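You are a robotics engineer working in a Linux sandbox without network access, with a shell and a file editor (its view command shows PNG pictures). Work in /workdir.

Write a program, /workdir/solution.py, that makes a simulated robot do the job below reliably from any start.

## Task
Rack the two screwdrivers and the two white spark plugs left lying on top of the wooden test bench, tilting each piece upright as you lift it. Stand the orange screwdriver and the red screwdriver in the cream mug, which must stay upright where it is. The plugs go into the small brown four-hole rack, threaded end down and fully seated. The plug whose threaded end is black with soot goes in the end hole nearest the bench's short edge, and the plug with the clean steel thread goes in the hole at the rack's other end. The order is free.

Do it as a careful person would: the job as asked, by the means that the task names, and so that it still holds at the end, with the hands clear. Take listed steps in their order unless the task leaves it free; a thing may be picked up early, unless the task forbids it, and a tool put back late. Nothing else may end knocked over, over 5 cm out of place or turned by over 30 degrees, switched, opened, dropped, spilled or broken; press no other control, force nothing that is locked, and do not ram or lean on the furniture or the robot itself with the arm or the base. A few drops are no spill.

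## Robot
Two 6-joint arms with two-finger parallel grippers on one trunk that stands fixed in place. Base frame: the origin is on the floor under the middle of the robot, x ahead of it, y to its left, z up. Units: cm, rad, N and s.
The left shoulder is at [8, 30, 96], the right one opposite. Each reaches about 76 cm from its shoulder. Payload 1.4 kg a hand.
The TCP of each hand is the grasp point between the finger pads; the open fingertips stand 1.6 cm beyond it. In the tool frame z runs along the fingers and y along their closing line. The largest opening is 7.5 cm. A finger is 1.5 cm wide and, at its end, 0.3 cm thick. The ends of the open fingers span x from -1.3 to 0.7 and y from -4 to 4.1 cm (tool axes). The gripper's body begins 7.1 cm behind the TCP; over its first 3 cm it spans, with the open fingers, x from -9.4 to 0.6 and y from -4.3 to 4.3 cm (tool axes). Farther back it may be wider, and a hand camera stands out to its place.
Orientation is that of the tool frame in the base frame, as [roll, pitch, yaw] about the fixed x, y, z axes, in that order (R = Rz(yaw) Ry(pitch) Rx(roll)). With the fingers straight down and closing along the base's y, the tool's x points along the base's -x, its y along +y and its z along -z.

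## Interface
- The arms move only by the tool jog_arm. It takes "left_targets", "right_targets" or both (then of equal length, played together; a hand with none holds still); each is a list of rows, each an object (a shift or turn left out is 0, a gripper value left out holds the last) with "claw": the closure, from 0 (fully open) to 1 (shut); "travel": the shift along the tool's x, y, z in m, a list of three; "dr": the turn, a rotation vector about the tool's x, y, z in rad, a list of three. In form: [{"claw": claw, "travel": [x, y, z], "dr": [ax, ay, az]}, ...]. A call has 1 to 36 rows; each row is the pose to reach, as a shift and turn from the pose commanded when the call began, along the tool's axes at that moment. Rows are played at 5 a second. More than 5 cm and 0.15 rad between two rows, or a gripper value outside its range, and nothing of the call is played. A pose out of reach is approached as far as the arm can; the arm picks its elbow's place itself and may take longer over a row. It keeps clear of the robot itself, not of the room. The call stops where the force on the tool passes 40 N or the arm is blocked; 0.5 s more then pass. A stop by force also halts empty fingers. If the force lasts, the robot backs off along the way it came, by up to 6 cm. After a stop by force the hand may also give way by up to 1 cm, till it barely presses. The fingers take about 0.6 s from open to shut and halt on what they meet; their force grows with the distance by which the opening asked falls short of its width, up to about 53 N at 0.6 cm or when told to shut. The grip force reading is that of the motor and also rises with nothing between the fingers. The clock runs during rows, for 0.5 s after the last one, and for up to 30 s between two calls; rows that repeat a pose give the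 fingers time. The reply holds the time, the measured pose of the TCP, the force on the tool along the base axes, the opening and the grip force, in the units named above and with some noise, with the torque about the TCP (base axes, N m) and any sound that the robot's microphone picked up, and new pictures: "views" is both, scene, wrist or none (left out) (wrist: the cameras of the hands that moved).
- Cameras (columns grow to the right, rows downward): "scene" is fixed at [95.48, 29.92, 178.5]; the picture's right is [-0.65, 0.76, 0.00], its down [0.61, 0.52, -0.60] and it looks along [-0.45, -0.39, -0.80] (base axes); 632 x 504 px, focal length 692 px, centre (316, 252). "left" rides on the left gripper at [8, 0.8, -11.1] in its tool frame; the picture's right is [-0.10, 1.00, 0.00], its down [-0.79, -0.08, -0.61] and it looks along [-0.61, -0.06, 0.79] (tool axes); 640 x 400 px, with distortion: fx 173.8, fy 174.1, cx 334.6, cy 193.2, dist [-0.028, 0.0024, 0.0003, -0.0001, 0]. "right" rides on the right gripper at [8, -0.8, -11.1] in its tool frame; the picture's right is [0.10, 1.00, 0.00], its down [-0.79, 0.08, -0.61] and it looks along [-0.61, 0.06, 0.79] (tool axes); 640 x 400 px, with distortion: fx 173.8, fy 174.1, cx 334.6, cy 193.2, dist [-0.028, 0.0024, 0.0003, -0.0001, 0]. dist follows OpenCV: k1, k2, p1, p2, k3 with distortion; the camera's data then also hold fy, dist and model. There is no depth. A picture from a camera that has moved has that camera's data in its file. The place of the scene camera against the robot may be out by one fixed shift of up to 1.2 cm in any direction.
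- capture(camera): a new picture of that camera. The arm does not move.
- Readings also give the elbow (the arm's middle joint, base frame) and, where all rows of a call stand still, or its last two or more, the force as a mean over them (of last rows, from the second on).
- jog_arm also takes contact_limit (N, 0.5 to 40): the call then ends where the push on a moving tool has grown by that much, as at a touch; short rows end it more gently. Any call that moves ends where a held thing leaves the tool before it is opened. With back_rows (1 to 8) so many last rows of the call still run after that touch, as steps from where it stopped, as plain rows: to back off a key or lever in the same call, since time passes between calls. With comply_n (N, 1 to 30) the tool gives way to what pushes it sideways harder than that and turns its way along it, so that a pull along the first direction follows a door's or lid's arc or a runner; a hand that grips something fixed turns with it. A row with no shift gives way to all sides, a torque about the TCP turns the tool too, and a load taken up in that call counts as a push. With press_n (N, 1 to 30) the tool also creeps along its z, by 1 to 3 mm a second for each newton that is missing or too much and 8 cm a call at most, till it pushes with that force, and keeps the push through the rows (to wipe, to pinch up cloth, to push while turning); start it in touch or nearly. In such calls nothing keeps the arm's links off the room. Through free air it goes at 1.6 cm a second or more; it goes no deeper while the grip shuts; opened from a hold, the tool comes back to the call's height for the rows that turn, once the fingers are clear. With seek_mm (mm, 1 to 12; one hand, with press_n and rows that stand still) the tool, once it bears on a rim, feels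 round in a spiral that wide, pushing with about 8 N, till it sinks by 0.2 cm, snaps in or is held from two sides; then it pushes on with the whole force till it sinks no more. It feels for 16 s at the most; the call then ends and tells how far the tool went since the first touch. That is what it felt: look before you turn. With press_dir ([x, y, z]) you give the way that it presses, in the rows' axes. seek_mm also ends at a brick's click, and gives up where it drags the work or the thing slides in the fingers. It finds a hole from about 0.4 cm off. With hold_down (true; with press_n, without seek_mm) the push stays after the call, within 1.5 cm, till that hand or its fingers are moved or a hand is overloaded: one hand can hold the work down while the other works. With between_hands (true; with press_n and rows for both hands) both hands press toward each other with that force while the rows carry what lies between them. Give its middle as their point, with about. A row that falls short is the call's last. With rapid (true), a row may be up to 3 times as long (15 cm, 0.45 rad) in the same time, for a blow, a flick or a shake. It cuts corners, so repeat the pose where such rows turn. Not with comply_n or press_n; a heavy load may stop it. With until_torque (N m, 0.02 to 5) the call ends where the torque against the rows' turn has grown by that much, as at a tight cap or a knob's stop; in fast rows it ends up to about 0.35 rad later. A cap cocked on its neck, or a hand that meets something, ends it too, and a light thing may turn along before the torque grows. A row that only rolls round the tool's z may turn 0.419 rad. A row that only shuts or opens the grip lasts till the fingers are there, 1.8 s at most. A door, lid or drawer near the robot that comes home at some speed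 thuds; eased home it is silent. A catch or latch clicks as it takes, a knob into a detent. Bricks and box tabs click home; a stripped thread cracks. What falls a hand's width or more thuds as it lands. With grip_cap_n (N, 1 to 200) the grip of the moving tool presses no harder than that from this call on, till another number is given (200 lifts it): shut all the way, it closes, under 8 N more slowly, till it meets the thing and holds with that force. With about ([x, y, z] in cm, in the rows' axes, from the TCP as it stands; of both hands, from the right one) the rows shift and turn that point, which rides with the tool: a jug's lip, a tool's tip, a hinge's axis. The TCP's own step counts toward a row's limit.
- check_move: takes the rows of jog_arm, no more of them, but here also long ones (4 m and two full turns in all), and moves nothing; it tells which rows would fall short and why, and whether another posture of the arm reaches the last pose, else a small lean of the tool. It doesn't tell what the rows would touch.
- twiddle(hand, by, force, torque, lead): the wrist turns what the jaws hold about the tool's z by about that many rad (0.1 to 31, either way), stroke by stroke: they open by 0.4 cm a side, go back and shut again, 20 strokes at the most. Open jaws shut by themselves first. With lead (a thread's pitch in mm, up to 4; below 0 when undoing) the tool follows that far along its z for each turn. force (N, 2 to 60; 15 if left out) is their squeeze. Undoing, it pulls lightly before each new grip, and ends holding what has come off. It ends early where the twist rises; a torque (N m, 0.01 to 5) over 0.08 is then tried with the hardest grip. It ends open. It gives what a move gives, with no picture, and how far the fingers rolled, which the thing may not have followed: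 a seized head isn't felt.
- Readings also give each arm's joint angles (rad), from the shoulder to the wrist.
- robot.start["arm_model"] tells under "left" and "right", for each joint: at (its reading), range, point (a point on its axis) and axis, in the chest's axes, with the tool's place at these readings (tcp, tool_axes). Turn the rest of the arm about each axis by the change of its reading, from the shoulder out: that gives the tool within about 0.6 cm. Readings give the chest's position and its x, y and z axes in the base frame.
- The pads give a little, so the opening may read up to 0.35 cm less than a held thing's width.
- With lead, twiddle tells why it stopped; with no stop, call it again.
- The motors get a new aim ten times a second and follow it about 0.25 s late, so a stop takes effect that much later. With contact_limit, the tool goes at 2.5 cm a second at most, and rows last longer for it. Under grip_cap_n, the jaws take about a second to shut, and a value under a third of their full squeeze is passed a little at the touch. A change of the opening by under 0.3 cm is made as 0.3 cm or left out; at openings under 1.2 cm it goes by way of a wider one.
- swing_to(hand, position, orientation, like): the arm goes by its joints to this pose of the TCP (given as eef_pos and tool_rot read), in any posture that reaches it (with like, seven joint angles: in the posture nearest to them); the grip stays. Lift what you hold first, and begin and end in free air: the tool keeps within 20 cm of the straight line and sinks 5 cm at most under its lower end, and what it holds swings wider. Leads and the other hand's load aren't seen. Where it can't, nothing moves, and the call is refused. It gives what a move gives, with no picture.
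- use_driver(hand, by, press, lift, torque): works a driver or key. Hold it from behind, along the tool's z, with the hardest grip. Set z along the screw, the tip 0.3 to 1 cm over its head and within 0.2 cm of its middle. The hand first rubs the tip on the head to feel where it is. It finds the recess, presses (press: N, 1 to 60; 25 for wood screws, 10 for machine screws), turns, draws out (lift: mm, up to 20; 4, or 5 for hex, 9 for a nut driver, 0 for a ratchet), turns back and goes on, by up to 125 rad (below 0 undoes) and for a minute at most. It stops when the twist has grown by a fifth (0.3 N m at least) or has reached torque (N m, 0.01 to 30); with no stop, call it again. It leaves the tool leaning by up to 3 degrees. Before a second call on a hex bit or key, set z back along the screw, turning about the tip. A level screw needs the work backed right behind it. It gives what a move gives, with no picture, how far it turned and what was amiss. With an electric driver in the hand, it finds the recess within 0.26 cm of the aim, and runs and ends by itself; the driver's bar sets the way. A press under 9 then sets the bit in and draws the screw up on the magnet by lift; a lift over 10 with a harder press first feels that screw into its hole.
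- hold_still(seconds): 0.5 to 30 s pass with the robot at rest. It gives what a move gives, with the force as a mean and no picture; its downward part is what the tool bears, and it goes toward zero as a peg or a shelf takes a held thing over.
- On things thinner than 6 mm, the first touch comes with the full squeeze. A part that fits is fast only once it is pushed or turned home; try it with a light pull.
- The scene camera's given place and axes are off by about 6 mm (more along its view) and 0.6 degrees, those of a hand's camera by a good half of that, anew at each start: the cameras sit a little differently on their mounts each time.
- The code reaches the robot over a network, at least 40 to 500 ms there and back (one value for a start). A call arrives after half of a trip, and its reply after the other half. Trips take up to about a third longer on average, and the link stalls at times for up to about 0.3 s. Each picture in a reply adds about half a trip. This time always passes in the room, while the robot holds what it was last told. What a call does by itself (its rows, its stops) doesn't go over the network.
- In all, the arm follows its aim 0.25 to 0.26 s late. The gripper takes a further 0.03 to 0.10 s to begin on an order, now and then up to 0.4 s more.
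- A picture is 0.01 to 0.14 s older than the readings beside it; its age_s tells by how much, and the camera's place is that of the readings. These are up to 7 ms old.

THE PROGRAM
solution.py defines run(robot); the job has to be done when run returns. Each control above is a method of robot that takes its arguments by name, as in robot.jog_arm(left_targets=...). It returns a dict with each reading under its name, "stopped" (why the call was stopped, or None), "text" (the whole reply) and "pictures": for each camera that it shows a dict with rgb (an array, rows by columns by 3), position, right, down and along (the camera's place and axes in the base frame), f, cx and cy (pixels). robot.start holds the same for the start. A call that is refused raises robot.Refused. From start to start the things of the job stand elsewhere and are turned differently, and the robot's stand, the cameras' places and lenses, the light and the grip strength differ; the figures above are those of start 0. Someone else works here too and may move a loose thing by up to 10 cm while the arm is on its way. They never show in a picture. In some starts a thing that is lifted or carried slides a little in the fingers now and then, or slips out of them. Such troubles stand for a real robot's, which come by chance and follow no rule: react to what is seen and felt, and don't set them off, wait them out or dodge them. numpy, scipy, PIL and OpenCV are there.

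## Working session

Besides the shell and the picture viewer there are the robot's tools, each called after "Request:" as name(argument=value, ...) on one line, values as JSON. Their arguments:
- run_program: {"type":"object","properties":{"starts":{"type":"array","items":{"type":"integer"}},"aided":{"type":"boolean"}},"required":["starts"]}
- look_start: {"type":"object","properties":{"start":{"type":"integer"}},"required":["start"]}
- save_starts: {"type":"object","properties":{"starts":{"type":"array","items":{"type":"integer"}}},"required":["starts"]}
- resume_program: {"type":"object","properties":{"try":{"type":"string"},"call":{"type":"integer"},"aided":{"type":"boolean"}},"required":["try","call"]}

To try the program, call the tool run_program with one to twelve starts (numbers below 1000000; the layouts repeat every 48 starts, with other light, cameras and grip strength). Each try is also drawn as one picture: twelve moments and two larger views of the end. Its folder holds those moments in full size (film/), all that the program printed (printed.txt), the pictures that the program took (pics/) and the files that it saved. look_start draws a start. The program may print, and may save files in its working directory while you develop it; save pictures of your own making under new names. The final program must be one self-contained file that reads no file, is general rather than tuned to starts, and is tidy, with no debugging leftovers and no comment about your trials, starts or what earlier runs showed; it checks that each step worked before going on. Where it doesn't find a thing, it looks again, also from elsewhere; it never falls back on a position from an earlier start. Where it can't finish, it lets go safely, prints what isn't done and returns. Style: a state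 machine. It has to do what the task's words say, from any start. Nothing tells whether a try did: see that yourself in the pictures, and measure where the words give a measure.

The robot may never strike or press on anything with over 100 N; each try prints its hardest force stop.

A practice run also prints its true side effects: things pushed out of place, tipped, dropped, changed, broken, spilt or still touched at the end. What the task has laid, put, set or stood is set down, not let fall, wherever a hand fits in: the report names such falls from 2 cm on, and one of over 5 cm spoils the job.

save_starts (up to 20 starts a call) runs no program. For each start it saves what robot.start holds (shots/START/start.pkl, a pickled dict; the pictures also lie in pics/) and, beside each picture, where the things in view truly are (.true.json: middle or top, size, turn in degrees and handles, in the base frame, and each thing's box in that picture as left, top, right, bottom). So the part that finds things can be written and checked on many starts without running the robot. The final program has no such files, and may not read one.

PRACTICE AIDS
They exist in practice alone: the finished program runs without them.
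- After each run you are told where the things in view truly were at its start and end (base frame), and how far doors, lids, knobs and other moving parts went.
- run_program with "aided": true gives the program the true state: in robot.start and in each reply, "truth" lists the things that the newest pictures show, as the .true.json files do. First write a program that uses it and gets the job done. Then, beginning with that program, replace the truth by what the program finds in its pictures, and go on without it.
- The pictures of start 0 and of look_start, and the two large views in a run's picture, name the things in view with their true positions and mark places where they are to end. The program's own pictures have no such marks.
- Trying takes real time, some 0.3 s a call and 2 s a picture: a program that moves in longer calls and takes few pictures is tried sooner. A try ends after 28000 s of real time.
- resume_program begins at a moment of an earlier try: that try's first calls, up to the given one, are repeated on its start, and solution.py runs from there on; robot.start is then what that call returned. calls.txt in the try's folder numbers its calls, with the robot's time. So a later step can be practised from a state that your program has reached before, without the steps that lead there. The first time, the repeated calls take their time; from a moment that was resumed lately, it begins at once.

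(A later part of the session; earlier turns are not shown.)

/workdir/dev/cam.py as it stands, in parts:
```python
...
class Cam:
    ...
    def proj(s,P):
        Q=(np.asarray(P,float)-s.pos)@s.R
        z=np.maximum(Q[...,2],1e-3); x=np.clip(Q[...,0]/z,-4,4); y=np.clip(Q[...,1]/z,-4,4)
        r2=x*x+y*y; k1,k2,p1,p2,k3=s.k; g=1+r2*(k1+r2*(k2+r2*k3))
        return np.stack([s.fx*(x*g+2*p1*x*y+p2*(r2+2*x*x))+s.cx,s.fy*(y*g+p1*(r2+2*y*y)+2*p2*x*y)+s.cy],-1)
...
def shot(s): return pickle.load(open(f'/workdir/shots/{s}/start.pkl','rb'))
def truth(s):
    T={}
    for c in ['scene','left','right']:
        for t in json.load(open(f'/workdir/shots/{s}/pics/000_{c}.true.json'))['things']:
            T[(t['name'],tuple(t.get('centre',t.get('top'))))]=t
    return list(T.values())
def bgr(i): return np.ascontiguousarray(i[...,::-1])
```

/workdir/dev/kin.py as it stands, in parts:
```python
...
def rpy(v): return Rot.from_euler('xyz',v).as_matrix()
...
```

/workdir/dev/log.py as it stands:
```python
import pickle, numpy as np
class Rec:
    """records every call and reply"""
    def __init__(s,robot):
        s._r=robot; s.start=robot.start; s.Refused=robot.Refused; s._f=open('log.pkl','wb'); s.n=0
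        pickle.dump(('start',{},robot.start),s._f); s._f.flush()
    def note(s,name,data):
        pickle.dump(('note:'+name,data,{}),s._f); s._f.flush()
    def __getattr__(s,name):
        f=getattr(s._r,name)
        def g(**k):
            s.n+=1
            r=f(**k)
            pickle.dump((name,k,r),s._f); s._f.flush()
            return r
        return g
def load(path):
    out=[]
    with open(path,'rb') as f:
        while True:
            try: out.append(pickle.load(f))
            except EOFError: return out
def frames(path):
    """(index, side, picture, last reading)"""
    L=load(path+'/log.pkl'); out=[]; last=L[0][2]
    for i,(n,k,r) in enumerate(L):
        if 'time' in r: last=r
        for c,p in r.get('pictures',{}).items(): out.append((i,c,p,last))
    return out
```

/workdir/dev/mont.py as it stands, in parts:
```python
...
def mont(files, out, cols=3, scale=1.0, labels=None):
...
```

View /workdir/start0/pics/000_scene.png

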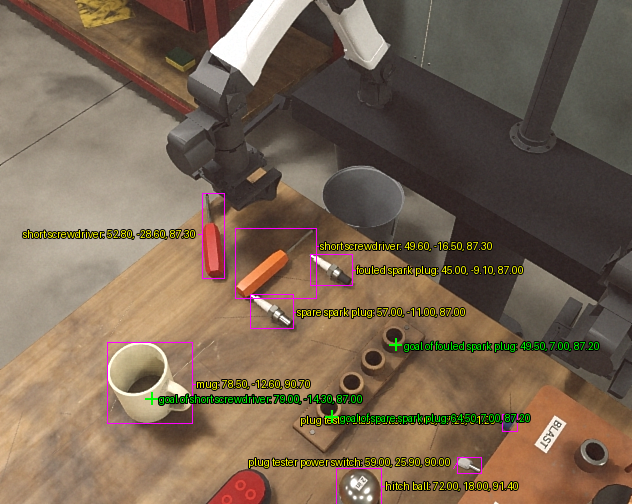

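```bash
cd /workdir; cat dev/an3.py; cat dev/an2.py | head -50; cat solution.py; cat shots/0/pics/000_scene.true.json | python -c "import json,sys; d=json.load(sys.stdin); print(d.keys()); [print(t) for t in d['things']]"
```

```text
import sys; sys.path.insert(0,'/workdir/dev')
from an2 import *
def grav(side,q):
    def U(q):
        p,R,(S,E,J,W)=fk(side,q)
        return 1.2*(S[2]+E[2])/2+0.9*(E[2]+J[2])/2+0.4*J[2]+0.4*W[2]+0.7*(p+R@[-4.2,0,-9])[2]
    return np.array([-(U(q+1e-4*e)-U(q))/1e-4 for e in np.eye(6)])*0.0981
names=['lin','tanh','prev']
def build(res,use):
    A=[];y=[];prev={}
    for r in res:
        n=7+2*30; a=np.zeros((6,n)); k=7+30*(r['side']=='left'); J=jac(r['side'],r['q']); g=grav(r['side'],r['q'])
        a[:3,:3]=np.eye(3); a[3:,:3]=-sk(r['tcp']-[55,0,86]); a[3:,3:6]=np.eye(3); a[3:,6]=r['pos']-[55,0,86]
        a[:,k:k+6]=J; a[:3,k+6:k+9]=r['R']; a[3:,k+9:k+12]=r['R']
        if 'lin' in use: a[:,k+12:k+18]=J*g/[1,10,6,1.5,1,.1]
        if 'tanh' in use: a[:,k+18:k+24]=J*np.tanh(g/0.1)
        if 'dq' in use: a[:,k+24:k+30]=J*r['dq']/0.01
        A.append(a); y.append(np.r_[r['w'],r['t']])
    return np.array(A),np.array(y)
from log import load,frames
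for run,res in D.items():
    L=load('runs/'+run+'/log.pkl'); F=frames('runs/'+run)
    for r in res:
        i=F[r['j']][0]; r['dq']=np.zeros(6)
        if i>2:
            k=L[i-2][1]; r['dq']=ik(r['side'],k['position'],rpy(k['orientation']))[0][0]-ik(r['side'],r['tcp'],r['R'])[0][0]
for use in [[],['lin'],['lin','tanh'],['lin','dq']]:
  print(use)
  for run,res in D.items():
    A,y=build(res,use); s=np.array([.004]*3+[.1]*3)
    arm=np.r_[[.03]*6,[.005]*3,[.3]*3,[.03]*6,[.01]*6,[.005]*6]
    pr=np.r_[[.003,.003,.01],[1.2,1.2,.3,.015],arm,arm]
    def sol(A,y):
        Aw=(A/s[:,None]).reshape(-1,len(pr)); return np.linalg.solve(Aw.T@Aw+np.diag(pr**-2),Aw.T@(y/s).ravel())
    x=sol(A,y); e=np.array([y[i]-A[i]@sol(np.delete(A,i,0),np.delete(y,i,0)) for i in range(len(A))])
    print(' ',run,'LOO deg',np.degrees(e[:,:3]).std(0).round(2),'cm',e[:,3:].std(0).round(2),'scale %.3f'%x[6])
    if use==['lin'] or use==['lin','dq']:
      for k in (7,37): print('     dq',np.degrees(x[k:k+6]).round(1),'g',np.degrees(x[k+13:k+18]).round(1),'fr',np.degrees(x[k+24:k+30]).round(2),'mount',x[k+9:k+12].round(2))
import sys; sys.path.insert(0,'/workdir/dev')
from cam import *
np.set_printoptions(suppress=True,linewidth=200)
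D=pickle.load(open('dev/meas.pkl','rb'))
def jac(side,q):
    p,R,_=fk(side,q); J=np.zeros((6,6))
    for i in range(6):
        d=q.copy(); d[i]+=1e-5; p2,R2,_=fk(side,d); J[:3,i]=Rot.from_matrix(R2@R.T).as_rotvec()/1e-5; J[3:,i]=(p2-p)/1e-5
    return J
def sk(l): return np.array([[0,-l[2],l[1]],[l[2],0,-l[0]],[-l[1],l[0],0]])
if __name__=='__main__':
  for run,res in D.items():
    A=[];y=[]
    for r in res:
        a=np.zeros((6,6+24)); k=6+12*(r['side']=='left')
        a[:3,:3]=np.eye(3); a[3:,:3]=-sk(r['tcp']-[55,0,86]); a[3:,3:6]=np.eye(3)
        a[:,k:k+6]=jac(r['side'],r['q']); a[:3,k+6:k+9]=r['R']; a[3:,k+9:k+12]=r['R']
        A.append(a); y.append(np.r_[r['w'],r['t']])
    A=np.array(A); y=np.array(y); s=np.array([.005]*3+[.15]*3)
    pr=np.r_[[.01]*3,[1.2]*3,[.04]*6,[.006]*3,[.3]*3,[.04]*6,[.006]*3,[.3]*3]
    Aw=(A/s[:,None]).reshape(-1,30); x=np.linalg.solve(Aw.T@Aw+np.diag(pr**-2),Aw.T@(y/s).ravel())
    e=y-A@x
    print(run,'rms deg',np.degrees(e[:,:3]).std(0).round(2),'cm',e[:,3:].std(0).round(2))
    print('  map',np.degrees(x[:3]).round(2),x[3:6].round(2))
    for k in (6,18): print('  dq',np.degrees(x[k:k+6]).round(2),'cam',np.degrees(x[k+6:k+9]).round(2),x[k+9:k+12].round(2))
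import sys, os
sys.path.insert(0,'/workdir/dev')
from kin import *
from log import Rec
def run(robot):
    rb=Rec(robot); side='right'
    up=[dict(travel=[0.01*i,0,-0.03*i]) for i in range(1,5)]
    rb.jog_arm(right_targets=up)
    qc=np.array([0.2,0.6,1.1,0.3,1.5,0.1]); p,R,_=fk(side,qc)
    rb.swing_to(hand=side,position=list(map(float,p)),orientation=list(map(float,to_rpy(R))))
    def go(q,n=1,hold=0):
        nonlocal qc
        p0,R0,_=fk(side,qc); rows=[]
        for t in list(np.arange(1,n+1)/n)+[1]*hold:
            p,R,_=fk(side,qc+(q-qc)*t)
            rows.append(dict(travel=list(R0.T@(p-p0)/100),dr=list(Rot.from_matrix(R0.T@R).as_rotvec())))
        r=rb.jog_arm(right_targets=rows); qc=q; rb.note('q',q)
    for st,n in [(0.003,14),(-0.003,16),(0.008,8),(-0.008,8)]:
        for i in range(n): go(qc+st)
    for i in range(3): go(qc,hold=3)
    for i in range(4): go(qc+0.06*(-1)**i,n=3); go(qc,hold=2)
    for i in range(4): go(qc+0.06*(-1)**i,n=10); go(qc,hold=2)
    for c in (0.5,0.7,0.85,1.0,0.6,0.0):
        r=rb.jog_arm(right_targets=[dict(claw=c)],views='wrist'); print(c,r['right_grip_width'],r['right_grip_force'],r['time'])
dict_keys(['time_s', 'things'])
{'name': 'spare spark plug', 'centre': [57.0, -11.0, 87.0], 'size': [2.4, 2.0, 8.2], 'yaw': 1.0, 'tilt': 90, 'foot_top_z': [86.0, 88.0], 'box': [250, 294, 293, 328]}
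{'name': 'fourth plug rack hole', 'top': [64.5, 7.0, 87.2], 'size': [2.5, 2.5], 'yaw': 0.0}
{'name': 'short screwdriver', 'centre': [49.6, -16.5, 87.3], 'size': [3.0, 17.0, 2.6], 'yaw': 88.0, 'tilt': 0, 'foot_top_z': [86.0, 88.6], 'box': [235, 228, 316, 298]}
{'name': 'mug', 'centre': [78.5, -12.6, 90.7], 'size': [11.6, 7.8, 9.5], 'yaw': 107.0, 'tilt': 0, 'foot_top_z': [86.0, 95.5], 'handles': [[77.0, -7.4, 91.5]], 'box': [107, 342, 192, 423]}
{'name': 'short screwdriver', 'centre': [52.8, -28.6, 87.3], 'size': [3.0, 17.0, 2.6], 'yaw': 140.0, 'tilt': 0, 'foot_top_z': [86.0, 88.6], 'box': [202, 193, 224, 278]}
{'name': 'fouled spark plug', 'centre': [45.0, -9.1, 87.0], 'size': [2.4, 2.0, 8.2], 'yaw': 0.0, 'tilt': 90, 'foot_top_z': [86.0, 88.0], 'box': [310, 254, 352, 285]}
{'name': 'first plug rack hole', 'top': [49.5, 7.0, 87.2], 'size': [2.5, 2.5], 'yaw': 0.0}
{'name': 'plug tester blast button', 'centre': [51.0, 27.2, 91.2], 'handles': [[51.0, 26.6, 91.2]], 'moves': 'slides', 'axis': [0.0, 1.0, 0.0], 'now': -0.0, 'shut_open': [0.0, 0.5], 'box': [502, 414, 517, 431]}
{'name': 'plug tester power switch', 'centre': [59.0, 25.9, 90.0], 'handles': [[59.0, 25.5, 89.8]], 'moves': 'turns', 'axis': [-1.0, 0.0, 0.0], 'pivot': [59.0, 28.0, 91.0], 'now': -0.0, 'shut_open': [0.0, 50.0], 'box': [457, 457, 481, 473]}
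{'name': 'plug tester spark button', 'centre': [67.0, 27.2, 91.2], 'handles': [[67.0, 26.6, 91.2]], 'moves': 'slides', 'axis': [0.0, 1.0, 0.0], 'now': -0.0, 'shut_open': [0.0, 0.5]}
{'name': 'hitch ball', 'centre': [72.0, 18.0, 91.4], 'size': [5.6, 5.6, 10.8], 'yaw': 0.0, 'tilt': 0, 'foot_top_z': [86.0, 96.8], 'box': [336, 468, 381, 504]}
```

```bash
cd /workdir/dev; python -c "
from cam import *
for s in range(36):
    T=truth(s); o=[]
    for t in T:
        n=t['name']
        if any(k in n for k in ['screwd','spark','mug']) :
            c=t.get('centre',t.get('top'))
            o.append('%s(%.0f,%.0f|%s)'%(n.replace('short screwdriver','sd').replace(' spark plug','').replace('goal of ','g_')[:7],c[0],c[1],('%.0f'%t['turn'] if 'turn' in t and not isinstance(t['turn'],list) else t.get('turn',''))))
    p=shot(s)['pictures']['scene']
    print(s,' '.join(sorted(o)),np.round(p['position']),round(p['f']))
"
```

```text
0 fouled(45,-9|) mug(78,-13|) plug te(67,27|) sd(50,-16|) sd(53,-29|) spare(57,-11|) [ 95.  30. 178.] 692
1 fouled(45,1|) mug(74,-10|) plug te(67,37|) sd(50,-6|) sd(55,-20|) spare(57,-1|) test be(70,-4|) [109.  26. 160.] 692
2 fouled(50,1|) mug(75,-16|) plug te(72,37|) sd(55,-6|) sd(58,-18|) spare(62,-1|) [ 65.  50. 172.] 645
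3 fouled(45,1|) mug(67,6|) plug te(67,37|) sd(50,-6|) sd(58,-14|) spare(57,-1|) test be(70,-4|) [ 90.  39. 164.] 646
4 fouled(45,-4|) mug(71,-4|) plug te(67,32|) sd(50,-12|) sd(58,-24|) spare(57,-6|) test be(70,-9|) [ 30.  52. 171.] 692
5 fouled(45,-19|) mug(83,-18|) plug te(67,17|) sd(50,-26|) sd(57,-40|) spare(57,-21|) [117.   9. 177.] 692
6 fouled(45,1|) mug(77,-13|) plug te(67,37|) sd(50,-6|) sd(56,-13|) spare(57,-1|) test be(70,-4|) [ 78. -42. 172.] 603
7 fouled(45,1|) mug(69,2|) plug te(67,37|) sd(50,-6|) sd(57,-18|) spare(57,-1|) test be(70,-4|) [ 78.  52. 162.] 643
8 fouled(50,1|) mug(76,-0|) plug te(72,37|) sd(55,-6|) sd(57,-18|) spare(62,-1|) [ 89. -60. 153.] 692
9 fouled(45,1|) mug(75,-6|) plug te(67,37|) sd(50,-6|) sd(54,-19|) spare(57,-1|) test be(70,-4|) [ 95. -56. 150.] 692
10 fouled(45,-4|) mug(71,-21|) plug te(67,32|) sd(50,-12|) sd(52,-20|) spare(57,-6|) test be(70,-9|) [ 28.  61. 162.] 647
11 fouled(50,1|) mug(74,-4|) plug te(72,37|) sd(55,-6|) sd(62,-16|) spare(62,-1|) [ 74.  65. 154.] 662
12 fouled(45,1|) mug(78,-2|) plug te(67,37|) sd(50,-6|) sd(53,-18|) spare(57,-1|) test be(70,-4|) [100.  32. 169.] 612
13 fouled(50,1|) mug(74,5|) plug te(72,37|) sd(55,-6|) sd(59,-18|) spare(62,-1|) [ 95. -32. 171.] 692
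14 fouled(45,1|) mug(73,-19|) plug te(67,37|) sd(51,-6|) sd(56,-22|) spare(57,-1|) test be(70,-4|) [108. -21. 162.] 580
15 fouled(45,1|) mug(67,7|) plug te(67,37|) sd(50,-6|) sd(61,-18|) spare(57,-1|) test be(70,-4|) [ 90. -38. 164.] 622
16 fouled(45,1|) mug(80,-15|) plug te(67,37|) sd(48,-9|) sd(53,-21|) spare(57,-1|) test be(70,-4|) [ 87. -45. 167.] 574
17 fouled(45,-4|) mug(71,-16|) plug te(67,32|) sd(50,-12|) sd(52,-23|) spare(57,-6|) [ 15.  49. 166.] 456
18 fouled(45,-4|) mug(75,-4|) plug te(67,32|) sd(50,-12|) sd(52,-20|) spare(57,-6|) [122.  19. 155.] 692
19 fouled(45,1|) mug(81,4|) plug te(67,37|) sd(50,-6|) sd(62,-18|) spare(57,-1|) test be(70,-4|) [ 84.  54. 162.] 665
20 fouled(50,-4|) mug(78,-9|) plug te(72,32|) sd(55,-4|) sd(61,-24|) spare(62,-6|) [ 36.  52. 169.] 692
21 fouled(45,-4|) mug(68,-20|) plug te(67,32|) sd(50,-12|) sd(53,-24|) spare(57,-6|) [ 46.  69. 153.] 671
22 fouled(45,-4|) mug(76,-11|) plug te(67,32|) sd(47,-14|) sd(56,-22|) spare(57,-6|) [ 20.  52. 167.] 473
23 fouled(45,-9|) mug(80,-8|) plug te(67,27|) sd(50,-16|) sd(57,-28|) spare(57,-11|) test be(70,-14|) [ 59. -56. 179.] 663
24 fouled(45,-4|) mug(68,1|) plug te(67,32|) sd(50,-12|) sd(54,-22|) spare(57,-6|) [100.  53. 149.] 692
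25 fouled(45,-9|) mug(78,-13|) plug te(67,27|) sd(50,-16|) sd(56,-28|) spare(57,-11|) test be(70,-14|) [ 93. -68. 154.] 691
26 fouled(45,-19|) mug(82,-16|) plug te(67,17|) sd(50,-26|) sd(57,-37|) spare(57,-21|) test be(70,-24|) [ 90. -82. 151.] 692
27 fouled(45,-4|) mug(66,-4|) plug te(67,32|) sd(50,-12|) sd(54,-26|) spare(57,-6|) [ 45.  61. 164.] 692
28 fouled(50,1|) mug(75,4|) plug te(72,37|) sd(55,-6|) sd(65,-19|) spare(62,-1|) [ 25. -41. 173.] 648
29 fouled(45,-9|) mug(80,-14|) plug te(67,27|) sd(50,-16|) sd(52,-25|) spare(57,-11|) [ 55.  53. 175.] 692
30 fouled(50,1|) mug(75,4|) plug te(72,37|) sd(55,-6|) sd(59,-20|) spare(62,-1|) [ 84. -41. 173.] 686
31 fouled(45,-19|) mug(84,-20|) plug te(67,17|) sd(50,-26|) sd(56,-37|) spare(57,-21|) [146.  58. 175.] 692
32 fouled(45,-19|) mug(80,-25|) plug te(67,17|) sd(50,-26|) sd(55,-38|) spare(57,-21|) [ 78. -77. 159.] 686
33 fouled(45,1|) mug(72,5|) plug te(67,37|) sd(50,-6|) sd(54,-17|) spare(57,-1|) test be(70,-4|) [ 90. -51. 157.] 692
34 fouled(45,1|) mug(76,1|) plug te(67,37|) sd(50,-6|) sd(57,-17|) spare(57,-1|) test be(70,-4|) [112.  19. 161.] 656
35 fouled(45,-19|) mug(84,-22|) plug te(67,17|) sd(50,-26|) sd(56,-38|) spare(57,-21|) [113.  -4. 184.] 655
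```

```bash
cd /workdir/dev; python -c "
from cam import *; from log import *; from mont import mont
ims=[];lab=[]
for run in ['005_start3','005_start26']:
    F=frames('../runs/'+run)
    F=[f for f in F if f[1]=='right']
    for i,c,p,l in [F[0],F[1],F[4]]:
        ims.append(bgr(p['rgb'][140:300,230:440])); lab.append('%.2f'%l['right_grip_width'])
mont(ims,'m1.png',3,3,lab)
print(F[0][2].keys(), F[0][3].keys())
L=load('../runs/005_start26/log.pkl'); np.set_printoptions(suppress=True,linewidth=200,precision=1)
prev=None;k=0
for j,(n,a,r) in enumerate(L):
    if n=='note:q':
        q=np.delete(L[j-1][2]['right_joint angles'],2); k+=1
        if k%3==0 or k>49: print(k,((q-a)*1000), L[j-1][2]['time'])
print(L[3][2]['text']); print(L[3][2]['right_joint angles'],L[3][2]['right_eef_pos'])
"
```

```text
dict_keys(['position', 'right', 'down', 'along', 'f', 'cx', 'cy', 'fy', 'dist', 'model', 'age_s', 'rgb']) dict_keys(['stopped', 'text', 'time', 'left_eef_pos', 'left_tool_rot', 'left_force', 'left_wrist_torque', 'left_grip_width', 'left_grip_force', 'left_joint angles', 'left_elbow', 'right_eef_pos', 'right_tool_rot', 'right_force', 'right_wrist_torque', 'right_grip_width', 'right_grip_force', 'right_joint angles', 'right_elbow', 'chest position', 'chest axes', 'pictures', 'arm_model'])
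3 [ -3. -14.   1.  -5.  -3.  -4.] 5.8
6 [ -5. -12.   1.  -6.  -3.  -6.] 8.8
9 [ -4. -16.   0. -11.  -5.  -7.] 11.7
12 [ -4. -16.   4. -10.  -2.  -3.] 14.7
15 [-0. -9.  6. -2.  0.  1.] 17.6
18 [4. 0. 3. 5. 4. 3.] 20.6
21 [2. 7. 0. 5. 6. 5.] 23.6
24 [ 3. 16.  2.  7.  6.  5.] 26.6
27 [ 5. 17.  4.  2. 10.  7.] 29.5
30 [ 5. 19. -0.  6.  5.  9.] 32.5
33 [-0. -5. -8. -2. -1. -6.] 35.5
36 [ -1. -12.  -2.  -9.  -1.  -4.] 38.7
39 [ 1. -2. -2.  4.  3. -2.] 41.6
42 [ 3. 16. -0. 11.  5.  5.] 44.7
45 [ 4. 21. -2. 10.  4.  3.] 47.9
48 [ 3. 17.  4.  1.  3.  2.] 52.0
50 [ -4. -10. -11.   0.  -8.  -2.] 55.0
51 [ -4. -10. -11.   0.  -8.  -2.] 56.4
52 [ 1. 10. 16.  1.  9.  5.] 57.8
53 [ 1. 10. 16.  1.  7.  4.] 59.2
54 [ -1. -19.   5. -10.  -1.  -6.] 60.5
55 [ -1. -19.   5. -10.  -1.  -6.] 62.0
56 [ 3. 17.  6. 11.  7.  2.] 63.3
57 [ 3. 17.  4. 11.  7.  2.] 64.7
58 [ -4. -12.  -6.  -7.  -6.  -7.] 67.5
59 [ -3. -12.  -2.  -7.  -6.  -7.] 68.9
60 [ 5. 19.  4.  1.  9.  7.] 71.7
61 [ 5. 19.  4.  1.  7.  7.] 73.1
62 [ -3. -12.  -6.  -5.  -4.  -9.] 75.9
63 [ -3. -12.  -6.  -5.  -4.  -9.] 77.3
64 [ 5. 19.  4. 11. 10.  4.] 80.1
65 [ 5. 19.  2. 11. 10.  5.] 81.5
time: 3.9
left_eef_pos: [30.6, 30.01, 88.52]
left_tool_rot: [-3.133, 0.002, -3.141]
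left_force: [0.8, 0.1, -0.7]
left_wrist_torque: [0.0, 0.02, -0.01]
left_grip_width: 7.5
left_grip_force: 0.1
left_joint angles: [-0.005, 0.138, 0.0, 2.065, 0.937, 1.562, -0.005]
left_elbow: [11.6, 30.01, 122.2]
right_eef_pos: [66.16, -16.15, 106.83]
right_tool_rot: [2.867, 1.127, 3.11]
right_force: [-9.2, -1.8, -3.1]
right_wrist_torque: [-0.03, -0.1, 0.05]
right_grip_width: 7.5
right_grip_force: 0.0
right_joint angles: [0.202, 0.588, 0.0, 1.114, 0.297, 1.508, 0.099]
right_elbow: [22.31, -26.69, 118.0]
right joints allow a turn about the tool's z of: [1.92, -2.094]
chest position: [0.01, -0.0, 96.01]
chest axes: [[1.0, 0.0, 0.0], [0.0, 1.0, 0.0], [0.0, 0.0, 1.0]]
[0.202, 0.588, 0.0, 1.114, 0.297, 1.508, 0.099] [66.16, -16.15, 106.83]
```

View /workdir/dev/m1.png

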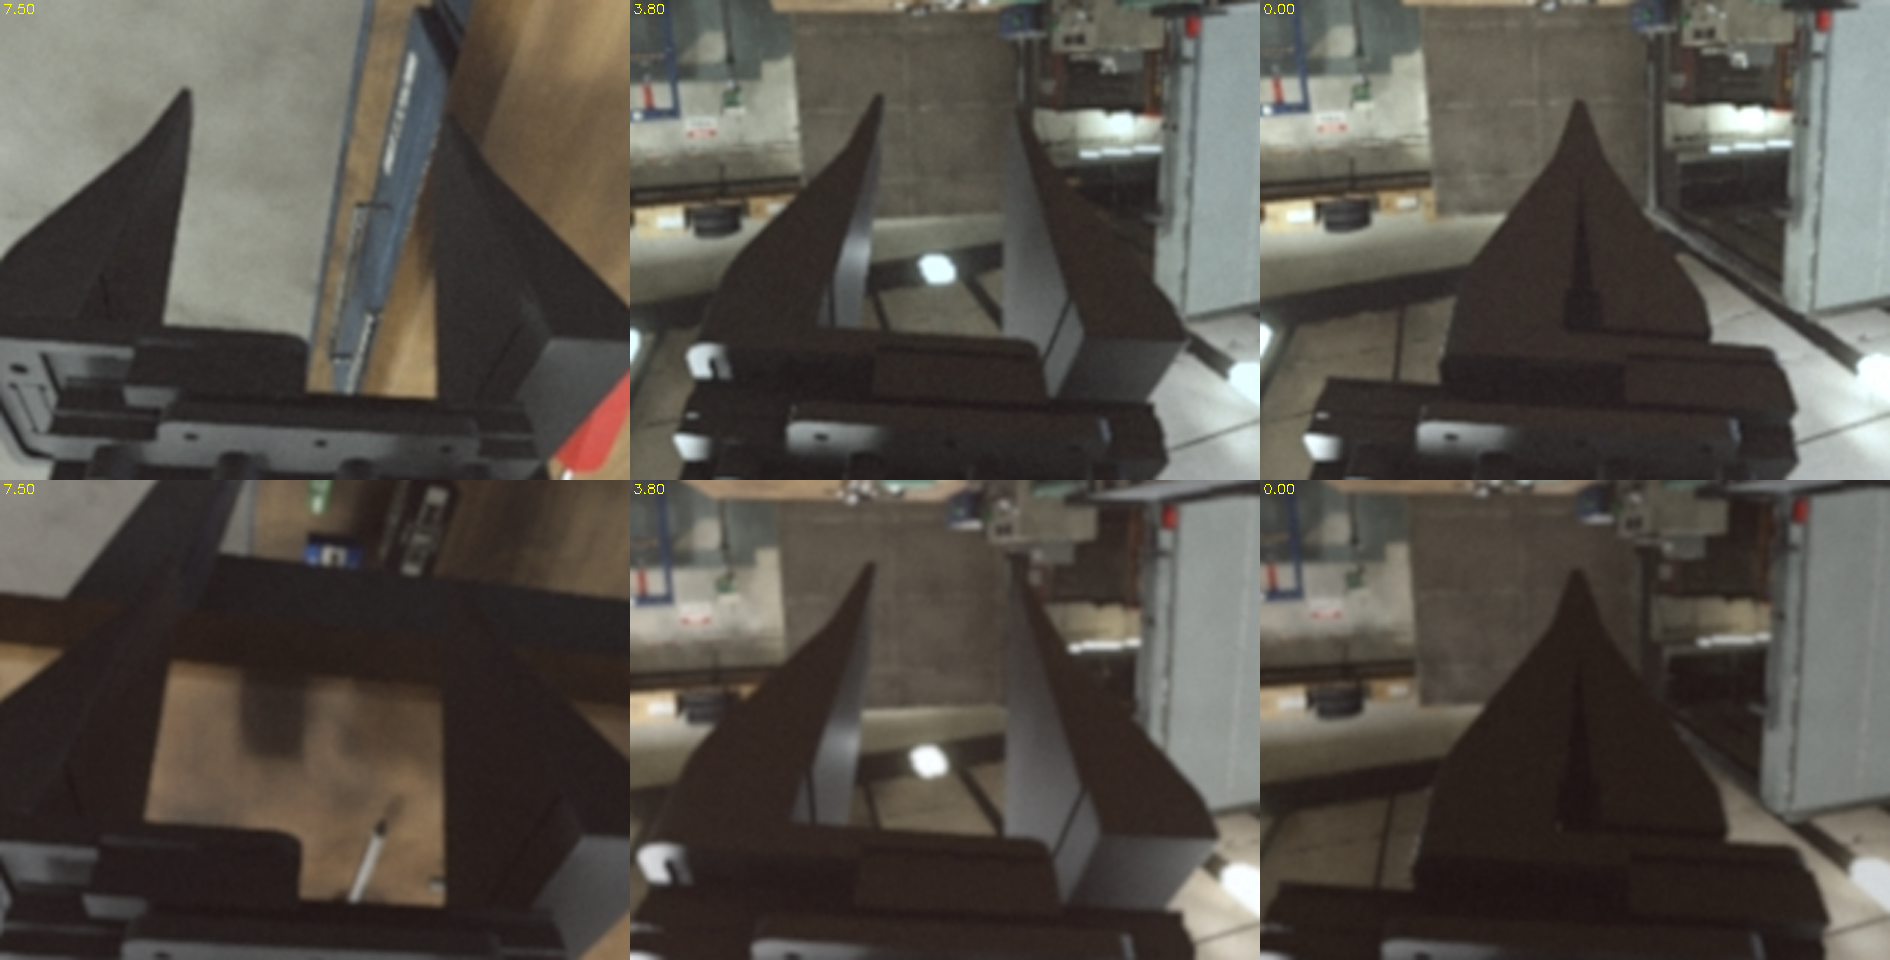

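```bash
cd /workdir/dev; cat > fing.py <<'E'
from cam import *; from log import *; from mont import mont
np.set_printoptions(suppress=True,linewidth=200,precision=3)
ims=[];lab=[];S={}
for run in ['004_start0','004_start3','004_start17','004_start26']:
    F=frames('../runs/'+run)
    for side in ['right','left']:
        f=[x for x in F if x[1]==side]
        st=np.array([x[2]['rgb'][...,0] for x in f]).astype(np.float32)
        im=np.percentile(st,70,axis=0).astype(np.float32)
        c=Cam(f[3][2]); l=f[3][3]; R=rpy(l[side+'_tool_rot']); p=np.array(l[side+'_eef_pos'])
        c.pos=R.T@(c.pos-p); c.R=R.T@c.R
        print(run,side,len(f),c.pos,c.R.T.ravel(),round(c.fx,1),round(c.cx,1),round(c.cy,1),l[side+'_grip_width'])
        Z,Y=np.meshgrid(np.arange(3,-7,-0.025),np.arange(-8,8,0.025),indexing='ij')
        uv=c.proj(np.stack([Z*0+0.7,Y,Z],-1)).astype(np.float32)
        o=cv2.cvtColor(np.clip(cv2.remap(im,uv[...,0],uv[...,1],cv2.INTER_CUBIC)*1.5,0,255).astype(np.uint8),cv2.COLOR_GRAY2BGR)
        for y in (-3.75,3.75): cv2.line(o,(int((y+8)*40),0),(int((y+8)*40),400),(0,0,255),1)
        cv2.line(o,(0,56),(640,56),(0,0,255),1)
        ims.append(o); lab.append(run+side); S[run,side]=(im,c)
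pickle.dump(S,open('fing.pkl','wb'))
mont(ims,'m1.png',4,0.75,lab)
E
python fing.py
```

```text
004_start0 right 23 [  8.071  -0.832 -11.05 ] [ 0.096  0.995 -0.001 -0.788  0.075 -0.611 -0.609  0.059  0.791] 173.8 334.6 193.2 7.51
004_start0 left 22 [  7.971   0.754 -11.071] [-0.099  0.995  0.001 -0.788 -0.078 -0.611 -0.608 -0.061  0.792] 173.8 334.6 193.2 7.51
004_start3 right 23 [  8.053  -0.759 -11.066] [ 0.097  0.995 -0.002 -0.788  0.076 -0.612 -0.608  0.061  0.791] 173.8 334.6 193.2 7.5
004_start3 left 23 [  7.984   0.823 -11.077] [-0.098  0.995 -0.    -0.788 -0.078 -0.61  -0.607 -0.059  0.792] 173.8 334.6 193.2 7.5
004_start17 right 23 [  8.047  -0.812 -11.14 ] [ 0.097  0.995  0.001 -0.787  0.077 -0.613 -0.61   0.059  0.79 ] 173.8 334.6 193.2 7.49
004_start17 left 23 [  7.993   0.747 -11.129] [-0.099  0.995 -0.001 -0.786 -0.079 -0.613 -0.611 -0.059  0.79 ] 173.8 334.6 193.2 7.49
004_start26 right 23 [  8.046  -0.779 -11.097] [ 0.096  0.995 -0.001 -0.788  0.075 -0.611 -0.608  0.06   0.792] 173.8 334.6 193.2 7.5
004_start26 left 17 [  8.016   0.832 -11.089] [-0.098  0.995  0.    -0.788 -0.078 -0.611 -0.608 -0.06   0.792] 173.8 334.6 193.2 7.5
```

View /workdir/dev/m1.png

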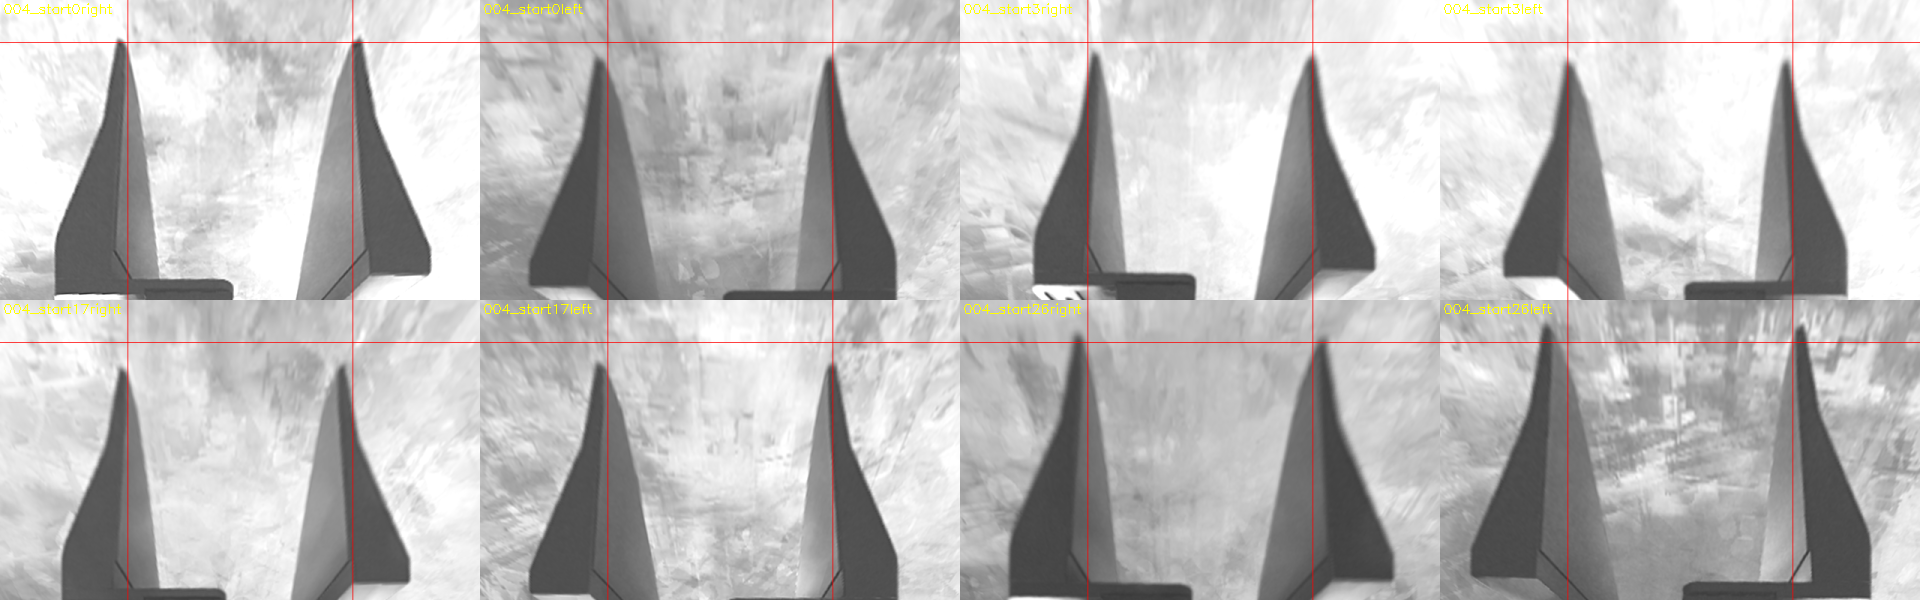

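```bash
cd /workdir/dev; cat > fing2.py <<'E'
from cam import *; from mont import mont
from scipy.optimize import least_squares
from scipy.ndimage import map_coordinates as mc
np.set_printoptions(suppress=True,linewidth=200,precision=3)
S=pickle.load(open('fing.pkl','rb')); keys=list(S)
ZO=np.array([1.6,1.3,0.3,-0.7,-1.7,-2.7,-3.7,-4.7]); ZI=np.array([1.6,1.2,0.4,-0.6,-1.6,-2.6,-3.6])
def edges(m,h=3.75):
    yo=m[:8]; xi=m[8:15]; k=m[15]; out=[]
    for s in (1,-1):
        out.append((np.c_[0.7+k*(1.6-ZO),s*(h+yo),ZO],s)); out.append((np.c_[xi,np.full(7,s*h),ZI],-s))
    return out
def pts(m,c,t):
    P=[];N=[]
    for E,s in edges(m):
        uv=c.proj(E-t)
        for a,b in zip(uv[:-1],uv[1:]):
            d=(b-a)/np.linalg.norm(b-a); n=np.array([d[1],-d[0]])*s
            for f in (.2,.5,.8): P.append(a+(b-a)*f); N.append(n)
    return np.array(P),np.array(N)
m=np.r_[[0.1,0.25,0.42,0.62,1.1,1.6,2.1,2.4],[0.6,-0.6,-1.5,-2.6,-3.7,-4.9,-6.1],0]
T=np.zeros((8,3)); tip=[]
def score(g,P,N): return (mc(g,(P+N).T[::-1],order=1)-mc(g,(P-N).T[::-1],order=1)).sum()
rng=np.random.default_rng(0)
for i,k in enumerate(keys):
    im,c=S[k]; g=np.log(cv2.GaussianBlur(im,(0,0),1.5)+10); mu=np.zeros(3); sd=.3
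    for it in range(8):
        X=mu+sd*rng.normal(size=(40,3)); sc=[score(g,*pts(m,c,x)) for x in X]; mu=X[np.argsort(sc)[-6:]].mean(0); sd*=.7
    T[i]=mu
for it in range(6):
    obs=[]
    for i,k in enumerate(keys):
        im,c=S[k]; P,N=pts(m,c,T[i]); w=4 if it<2 else 2.5; s=np.arange(-w,w+.01,.25)
        pr=mc(np.log(im+20),(P[:,None]+N[:,None]*s[:,None]).transpose(2,0,1)[::-1],order=3)
        g=np.maximum(np.diff(pr,axis=1),0)**2; o=(g*(s[1:]-.125)).sum(1)/(g.sum(1)+1e-9); obs.append((P+N*o[:,None],N))
    def f(x):
        m=x[:16]; T=x[16:40].reshape(8,3); b=x[40:]
        return np.r_[np.concatenate([((pts(m,S[k][1],T[i])[0]-obs[i][0])*obs[i][1]).sum(1)+b[i] for i,k in enumerate(keys)])/.3,T.ravel()/.2,(m[0]-0.12)/.05,(m[8]-.5)/.3,m[15]/.03,b/.2]
    r=least_squares(f,np.r_[m,T.ravel(),np.zeros(8)],loss='soft_l1',max_nfev=8); m=r.x[:16]; T=r.x[16:40].reshape(8,3)
print(m,'\n',T,T.mean(0),r.x[40:],np.median(abs(r.fun))*.3)
ims=[]
for i,k in enumerate(keys):
    im,c=S[k]; o=cv2.cvtColor(cv2.resize(np.clip(im[150:260,240:430]*1.5,0,255).astype(np.uint8),None,fx=4,fy=4,interpolation=cv2.INTER_CUBIC),cv2.COLOR_GRAY2BGR)
    for p in pts(m,c,T[i])[0]: cv2.circle(o,tuple(np.round((p-[240,150]+.5)*4-.5).astype(int)),1,(0,0,255),-1)
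    ims.append(o)
mont(ims[:4],'m1.png',2,1); pickle.dump((m,T),open('fingm.pkl','wb'))
E
time python fing2.py
```

```text
[ 0.2    0.266  0.46   0.623  1.007  1.457  1.89   2.322 -0.682 -0.995 -1.792 -2.439 -3.115 -3.722 -4.434 -0.013] 
 [[-0.207  0.05   0.331]
 [-0.035  0.189  0.556]
 [ 0.474 -0.129 -0.236]
 [ 0.445  0.152  0.022]
 [ 0.372  0.222  0.278]
 [-0.066  0.14   0.869]
 [-0.388  0.077  0.619]
 [-0.647  0.133  0.69 ]] [-0.006  0.104  0.391] [ 0.115 -0.205  0.034 -0.018 -0.043  0.012  0.015  0.108] 0.1377508020969452
real	0m10.249s
user	0m12.735s
sys	0m0.133s
```

View /workdir/dev/m1.png

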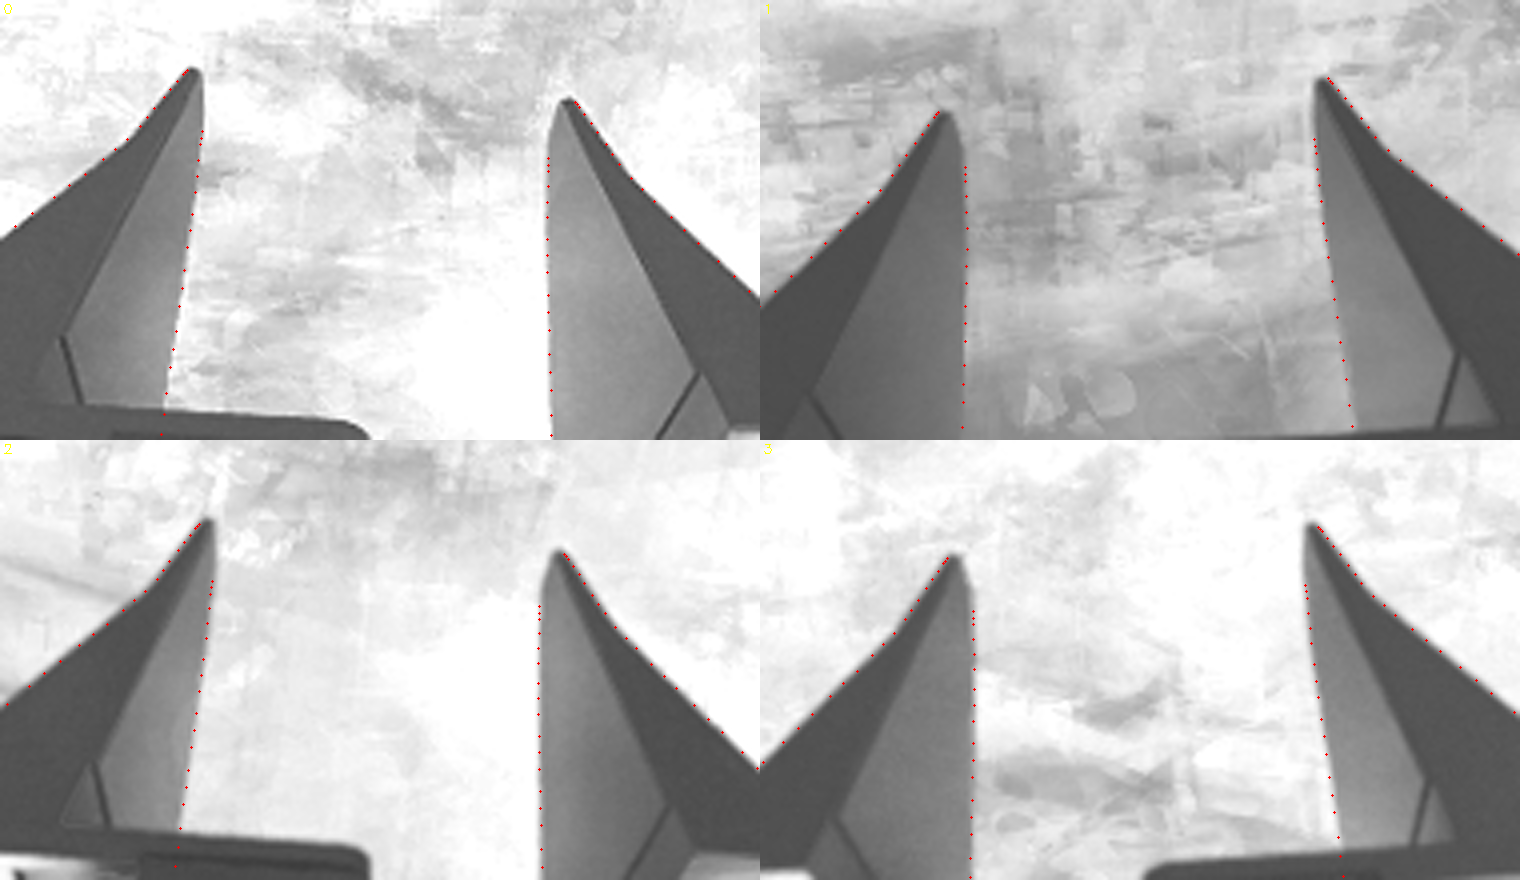

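```bash
cd /workdir/dev; cat > fing3.py <<'E'
from cam import *
from scipy.ndimage import map_coordinates as mc
np.set_printoptions(suppress=True,linewidth=200,precision=3)
m,T8=pickle.load(open('fingm.pkl','rb'))
ZO=np.array([1.6,1.3,0.3,-0.7,-1.7,-2.7,-3.7,-4.7]); ZI=np.array([1.6,1.2,0.4,-0.6,-1.6,-2.6,-3.6])
def edges(m,h=3.75):
    yo=m[:8]; xi=m[8:15]; k=m[15]; out=[]
    for s in (1,-1):
        out.append((np.c_[0.7+k*(1.6-ZO),s*(h+yo),ZO],s)); out.append((np.c_[xi,np.full(7,s*h),ZI][:6],-s))
    return out
def pts(c,T):
    P=[];N=[]
    for E,s in edges(m):
        uv=c.proj(E[None]-T[:,None]); a,b=uv[:,:-1],uv[:,1:]; d=(b-a)/np.linalg.norm(b-a,axis=-1,keepdims=True); n=d[...,::-1]*[s,-s]
        for f in (.17,.5,.83): P.append(a+(b-a)*f); N.append(n)
    return np.concatenate(P,1),np.concatenate(N,1)
rng=np.random.default_rng(0); out=[]
for s in range(36):
  st=shot(s)
  for side in ['right','left']:
    c=Cam(st['pictures'][side]); R=rpy(st[side+'_tool_rot']); p=np.array(st[side+'_eef_pos']); c.pos=R.T@(c.pos-p); c.R=R.T@c.R
    g0=np.log(c.rgb.astype(np.float32).mean(2)+20); mu=np.array([0,0,.3]); C=np.eye(3)*.4**2
    for it in range(10):
        g=cv2.GaussianBlur(g0,(0,0),max(.6,2*.7**it))
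        X=rng.multivariate_normal(mu,C,300); P,N=pts(c,X); d=mc(g,(P+N).transpose(2,0,1)[::-1],order=1)-mc(g,(P-N).transpose(2,0,1)[::-1],order=1)
        sc=np.tanh(abs(d)/.3).mean(1); e=X[np.argsort(sc)[-30:]]; mu=e.mean(0); C=np.cov(e.T)*1.3+1e-5*np.eye(3)
    out.append(np.r_[mu,sc.max()])
    if s in (0,3,17,26): print(s,side,out[-1])
out=np.array(out); print(T8)
for k in (0,1): print(out[k::2].mean(0),np.median(out[k::2],0),out[k::2].std(0))
print(abs(out[:,:3]-out[:,:3].mean(0)).max(0))
E
time python fing3.py
```

```text
0 right [-0.138 -0.009  0.258  0.833]
0 left [-0.116  0.15   0.688  0.608]
3 right [ 0.461 -0.1   -0.294  0.756]
3 left [ 0.383  0.142 -0.007  0.805]
17 right [0.317 0.198 0.279 0.892]
17 left [-0.176  0.068  0.896  0.651]
26 right [-0.494  0.063  0.888  0.432]
26 left [-0.68   0.136  0.85   0.541]
[[-0.207  0.05   0.331]
 [-0.035  0.189  0.556]
 [ 0.474 -0.129 -0.236]
 [ 0.445  0.152  0.022]
 [ 0.372  0.222  0.278]
 [-0.066  0.14   0.869]
 [-0.388  0.077  0.619]
 [-0.647  0.133  0.69 ]]
[-0.037  0.028  0.44   0.759] [-0.071  0.065  0.467  0.784] [0.354 0.172 0.327 0.132]
[-0.077  0.031  0.495  0.711] [-0.076  0.072  0.449  0.743] [0.343 0.224 0.355 0.138]
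[0.791 0.771 1.054]
real	0m4.605s
user	0m4.551s
sys	0m0.166s
```

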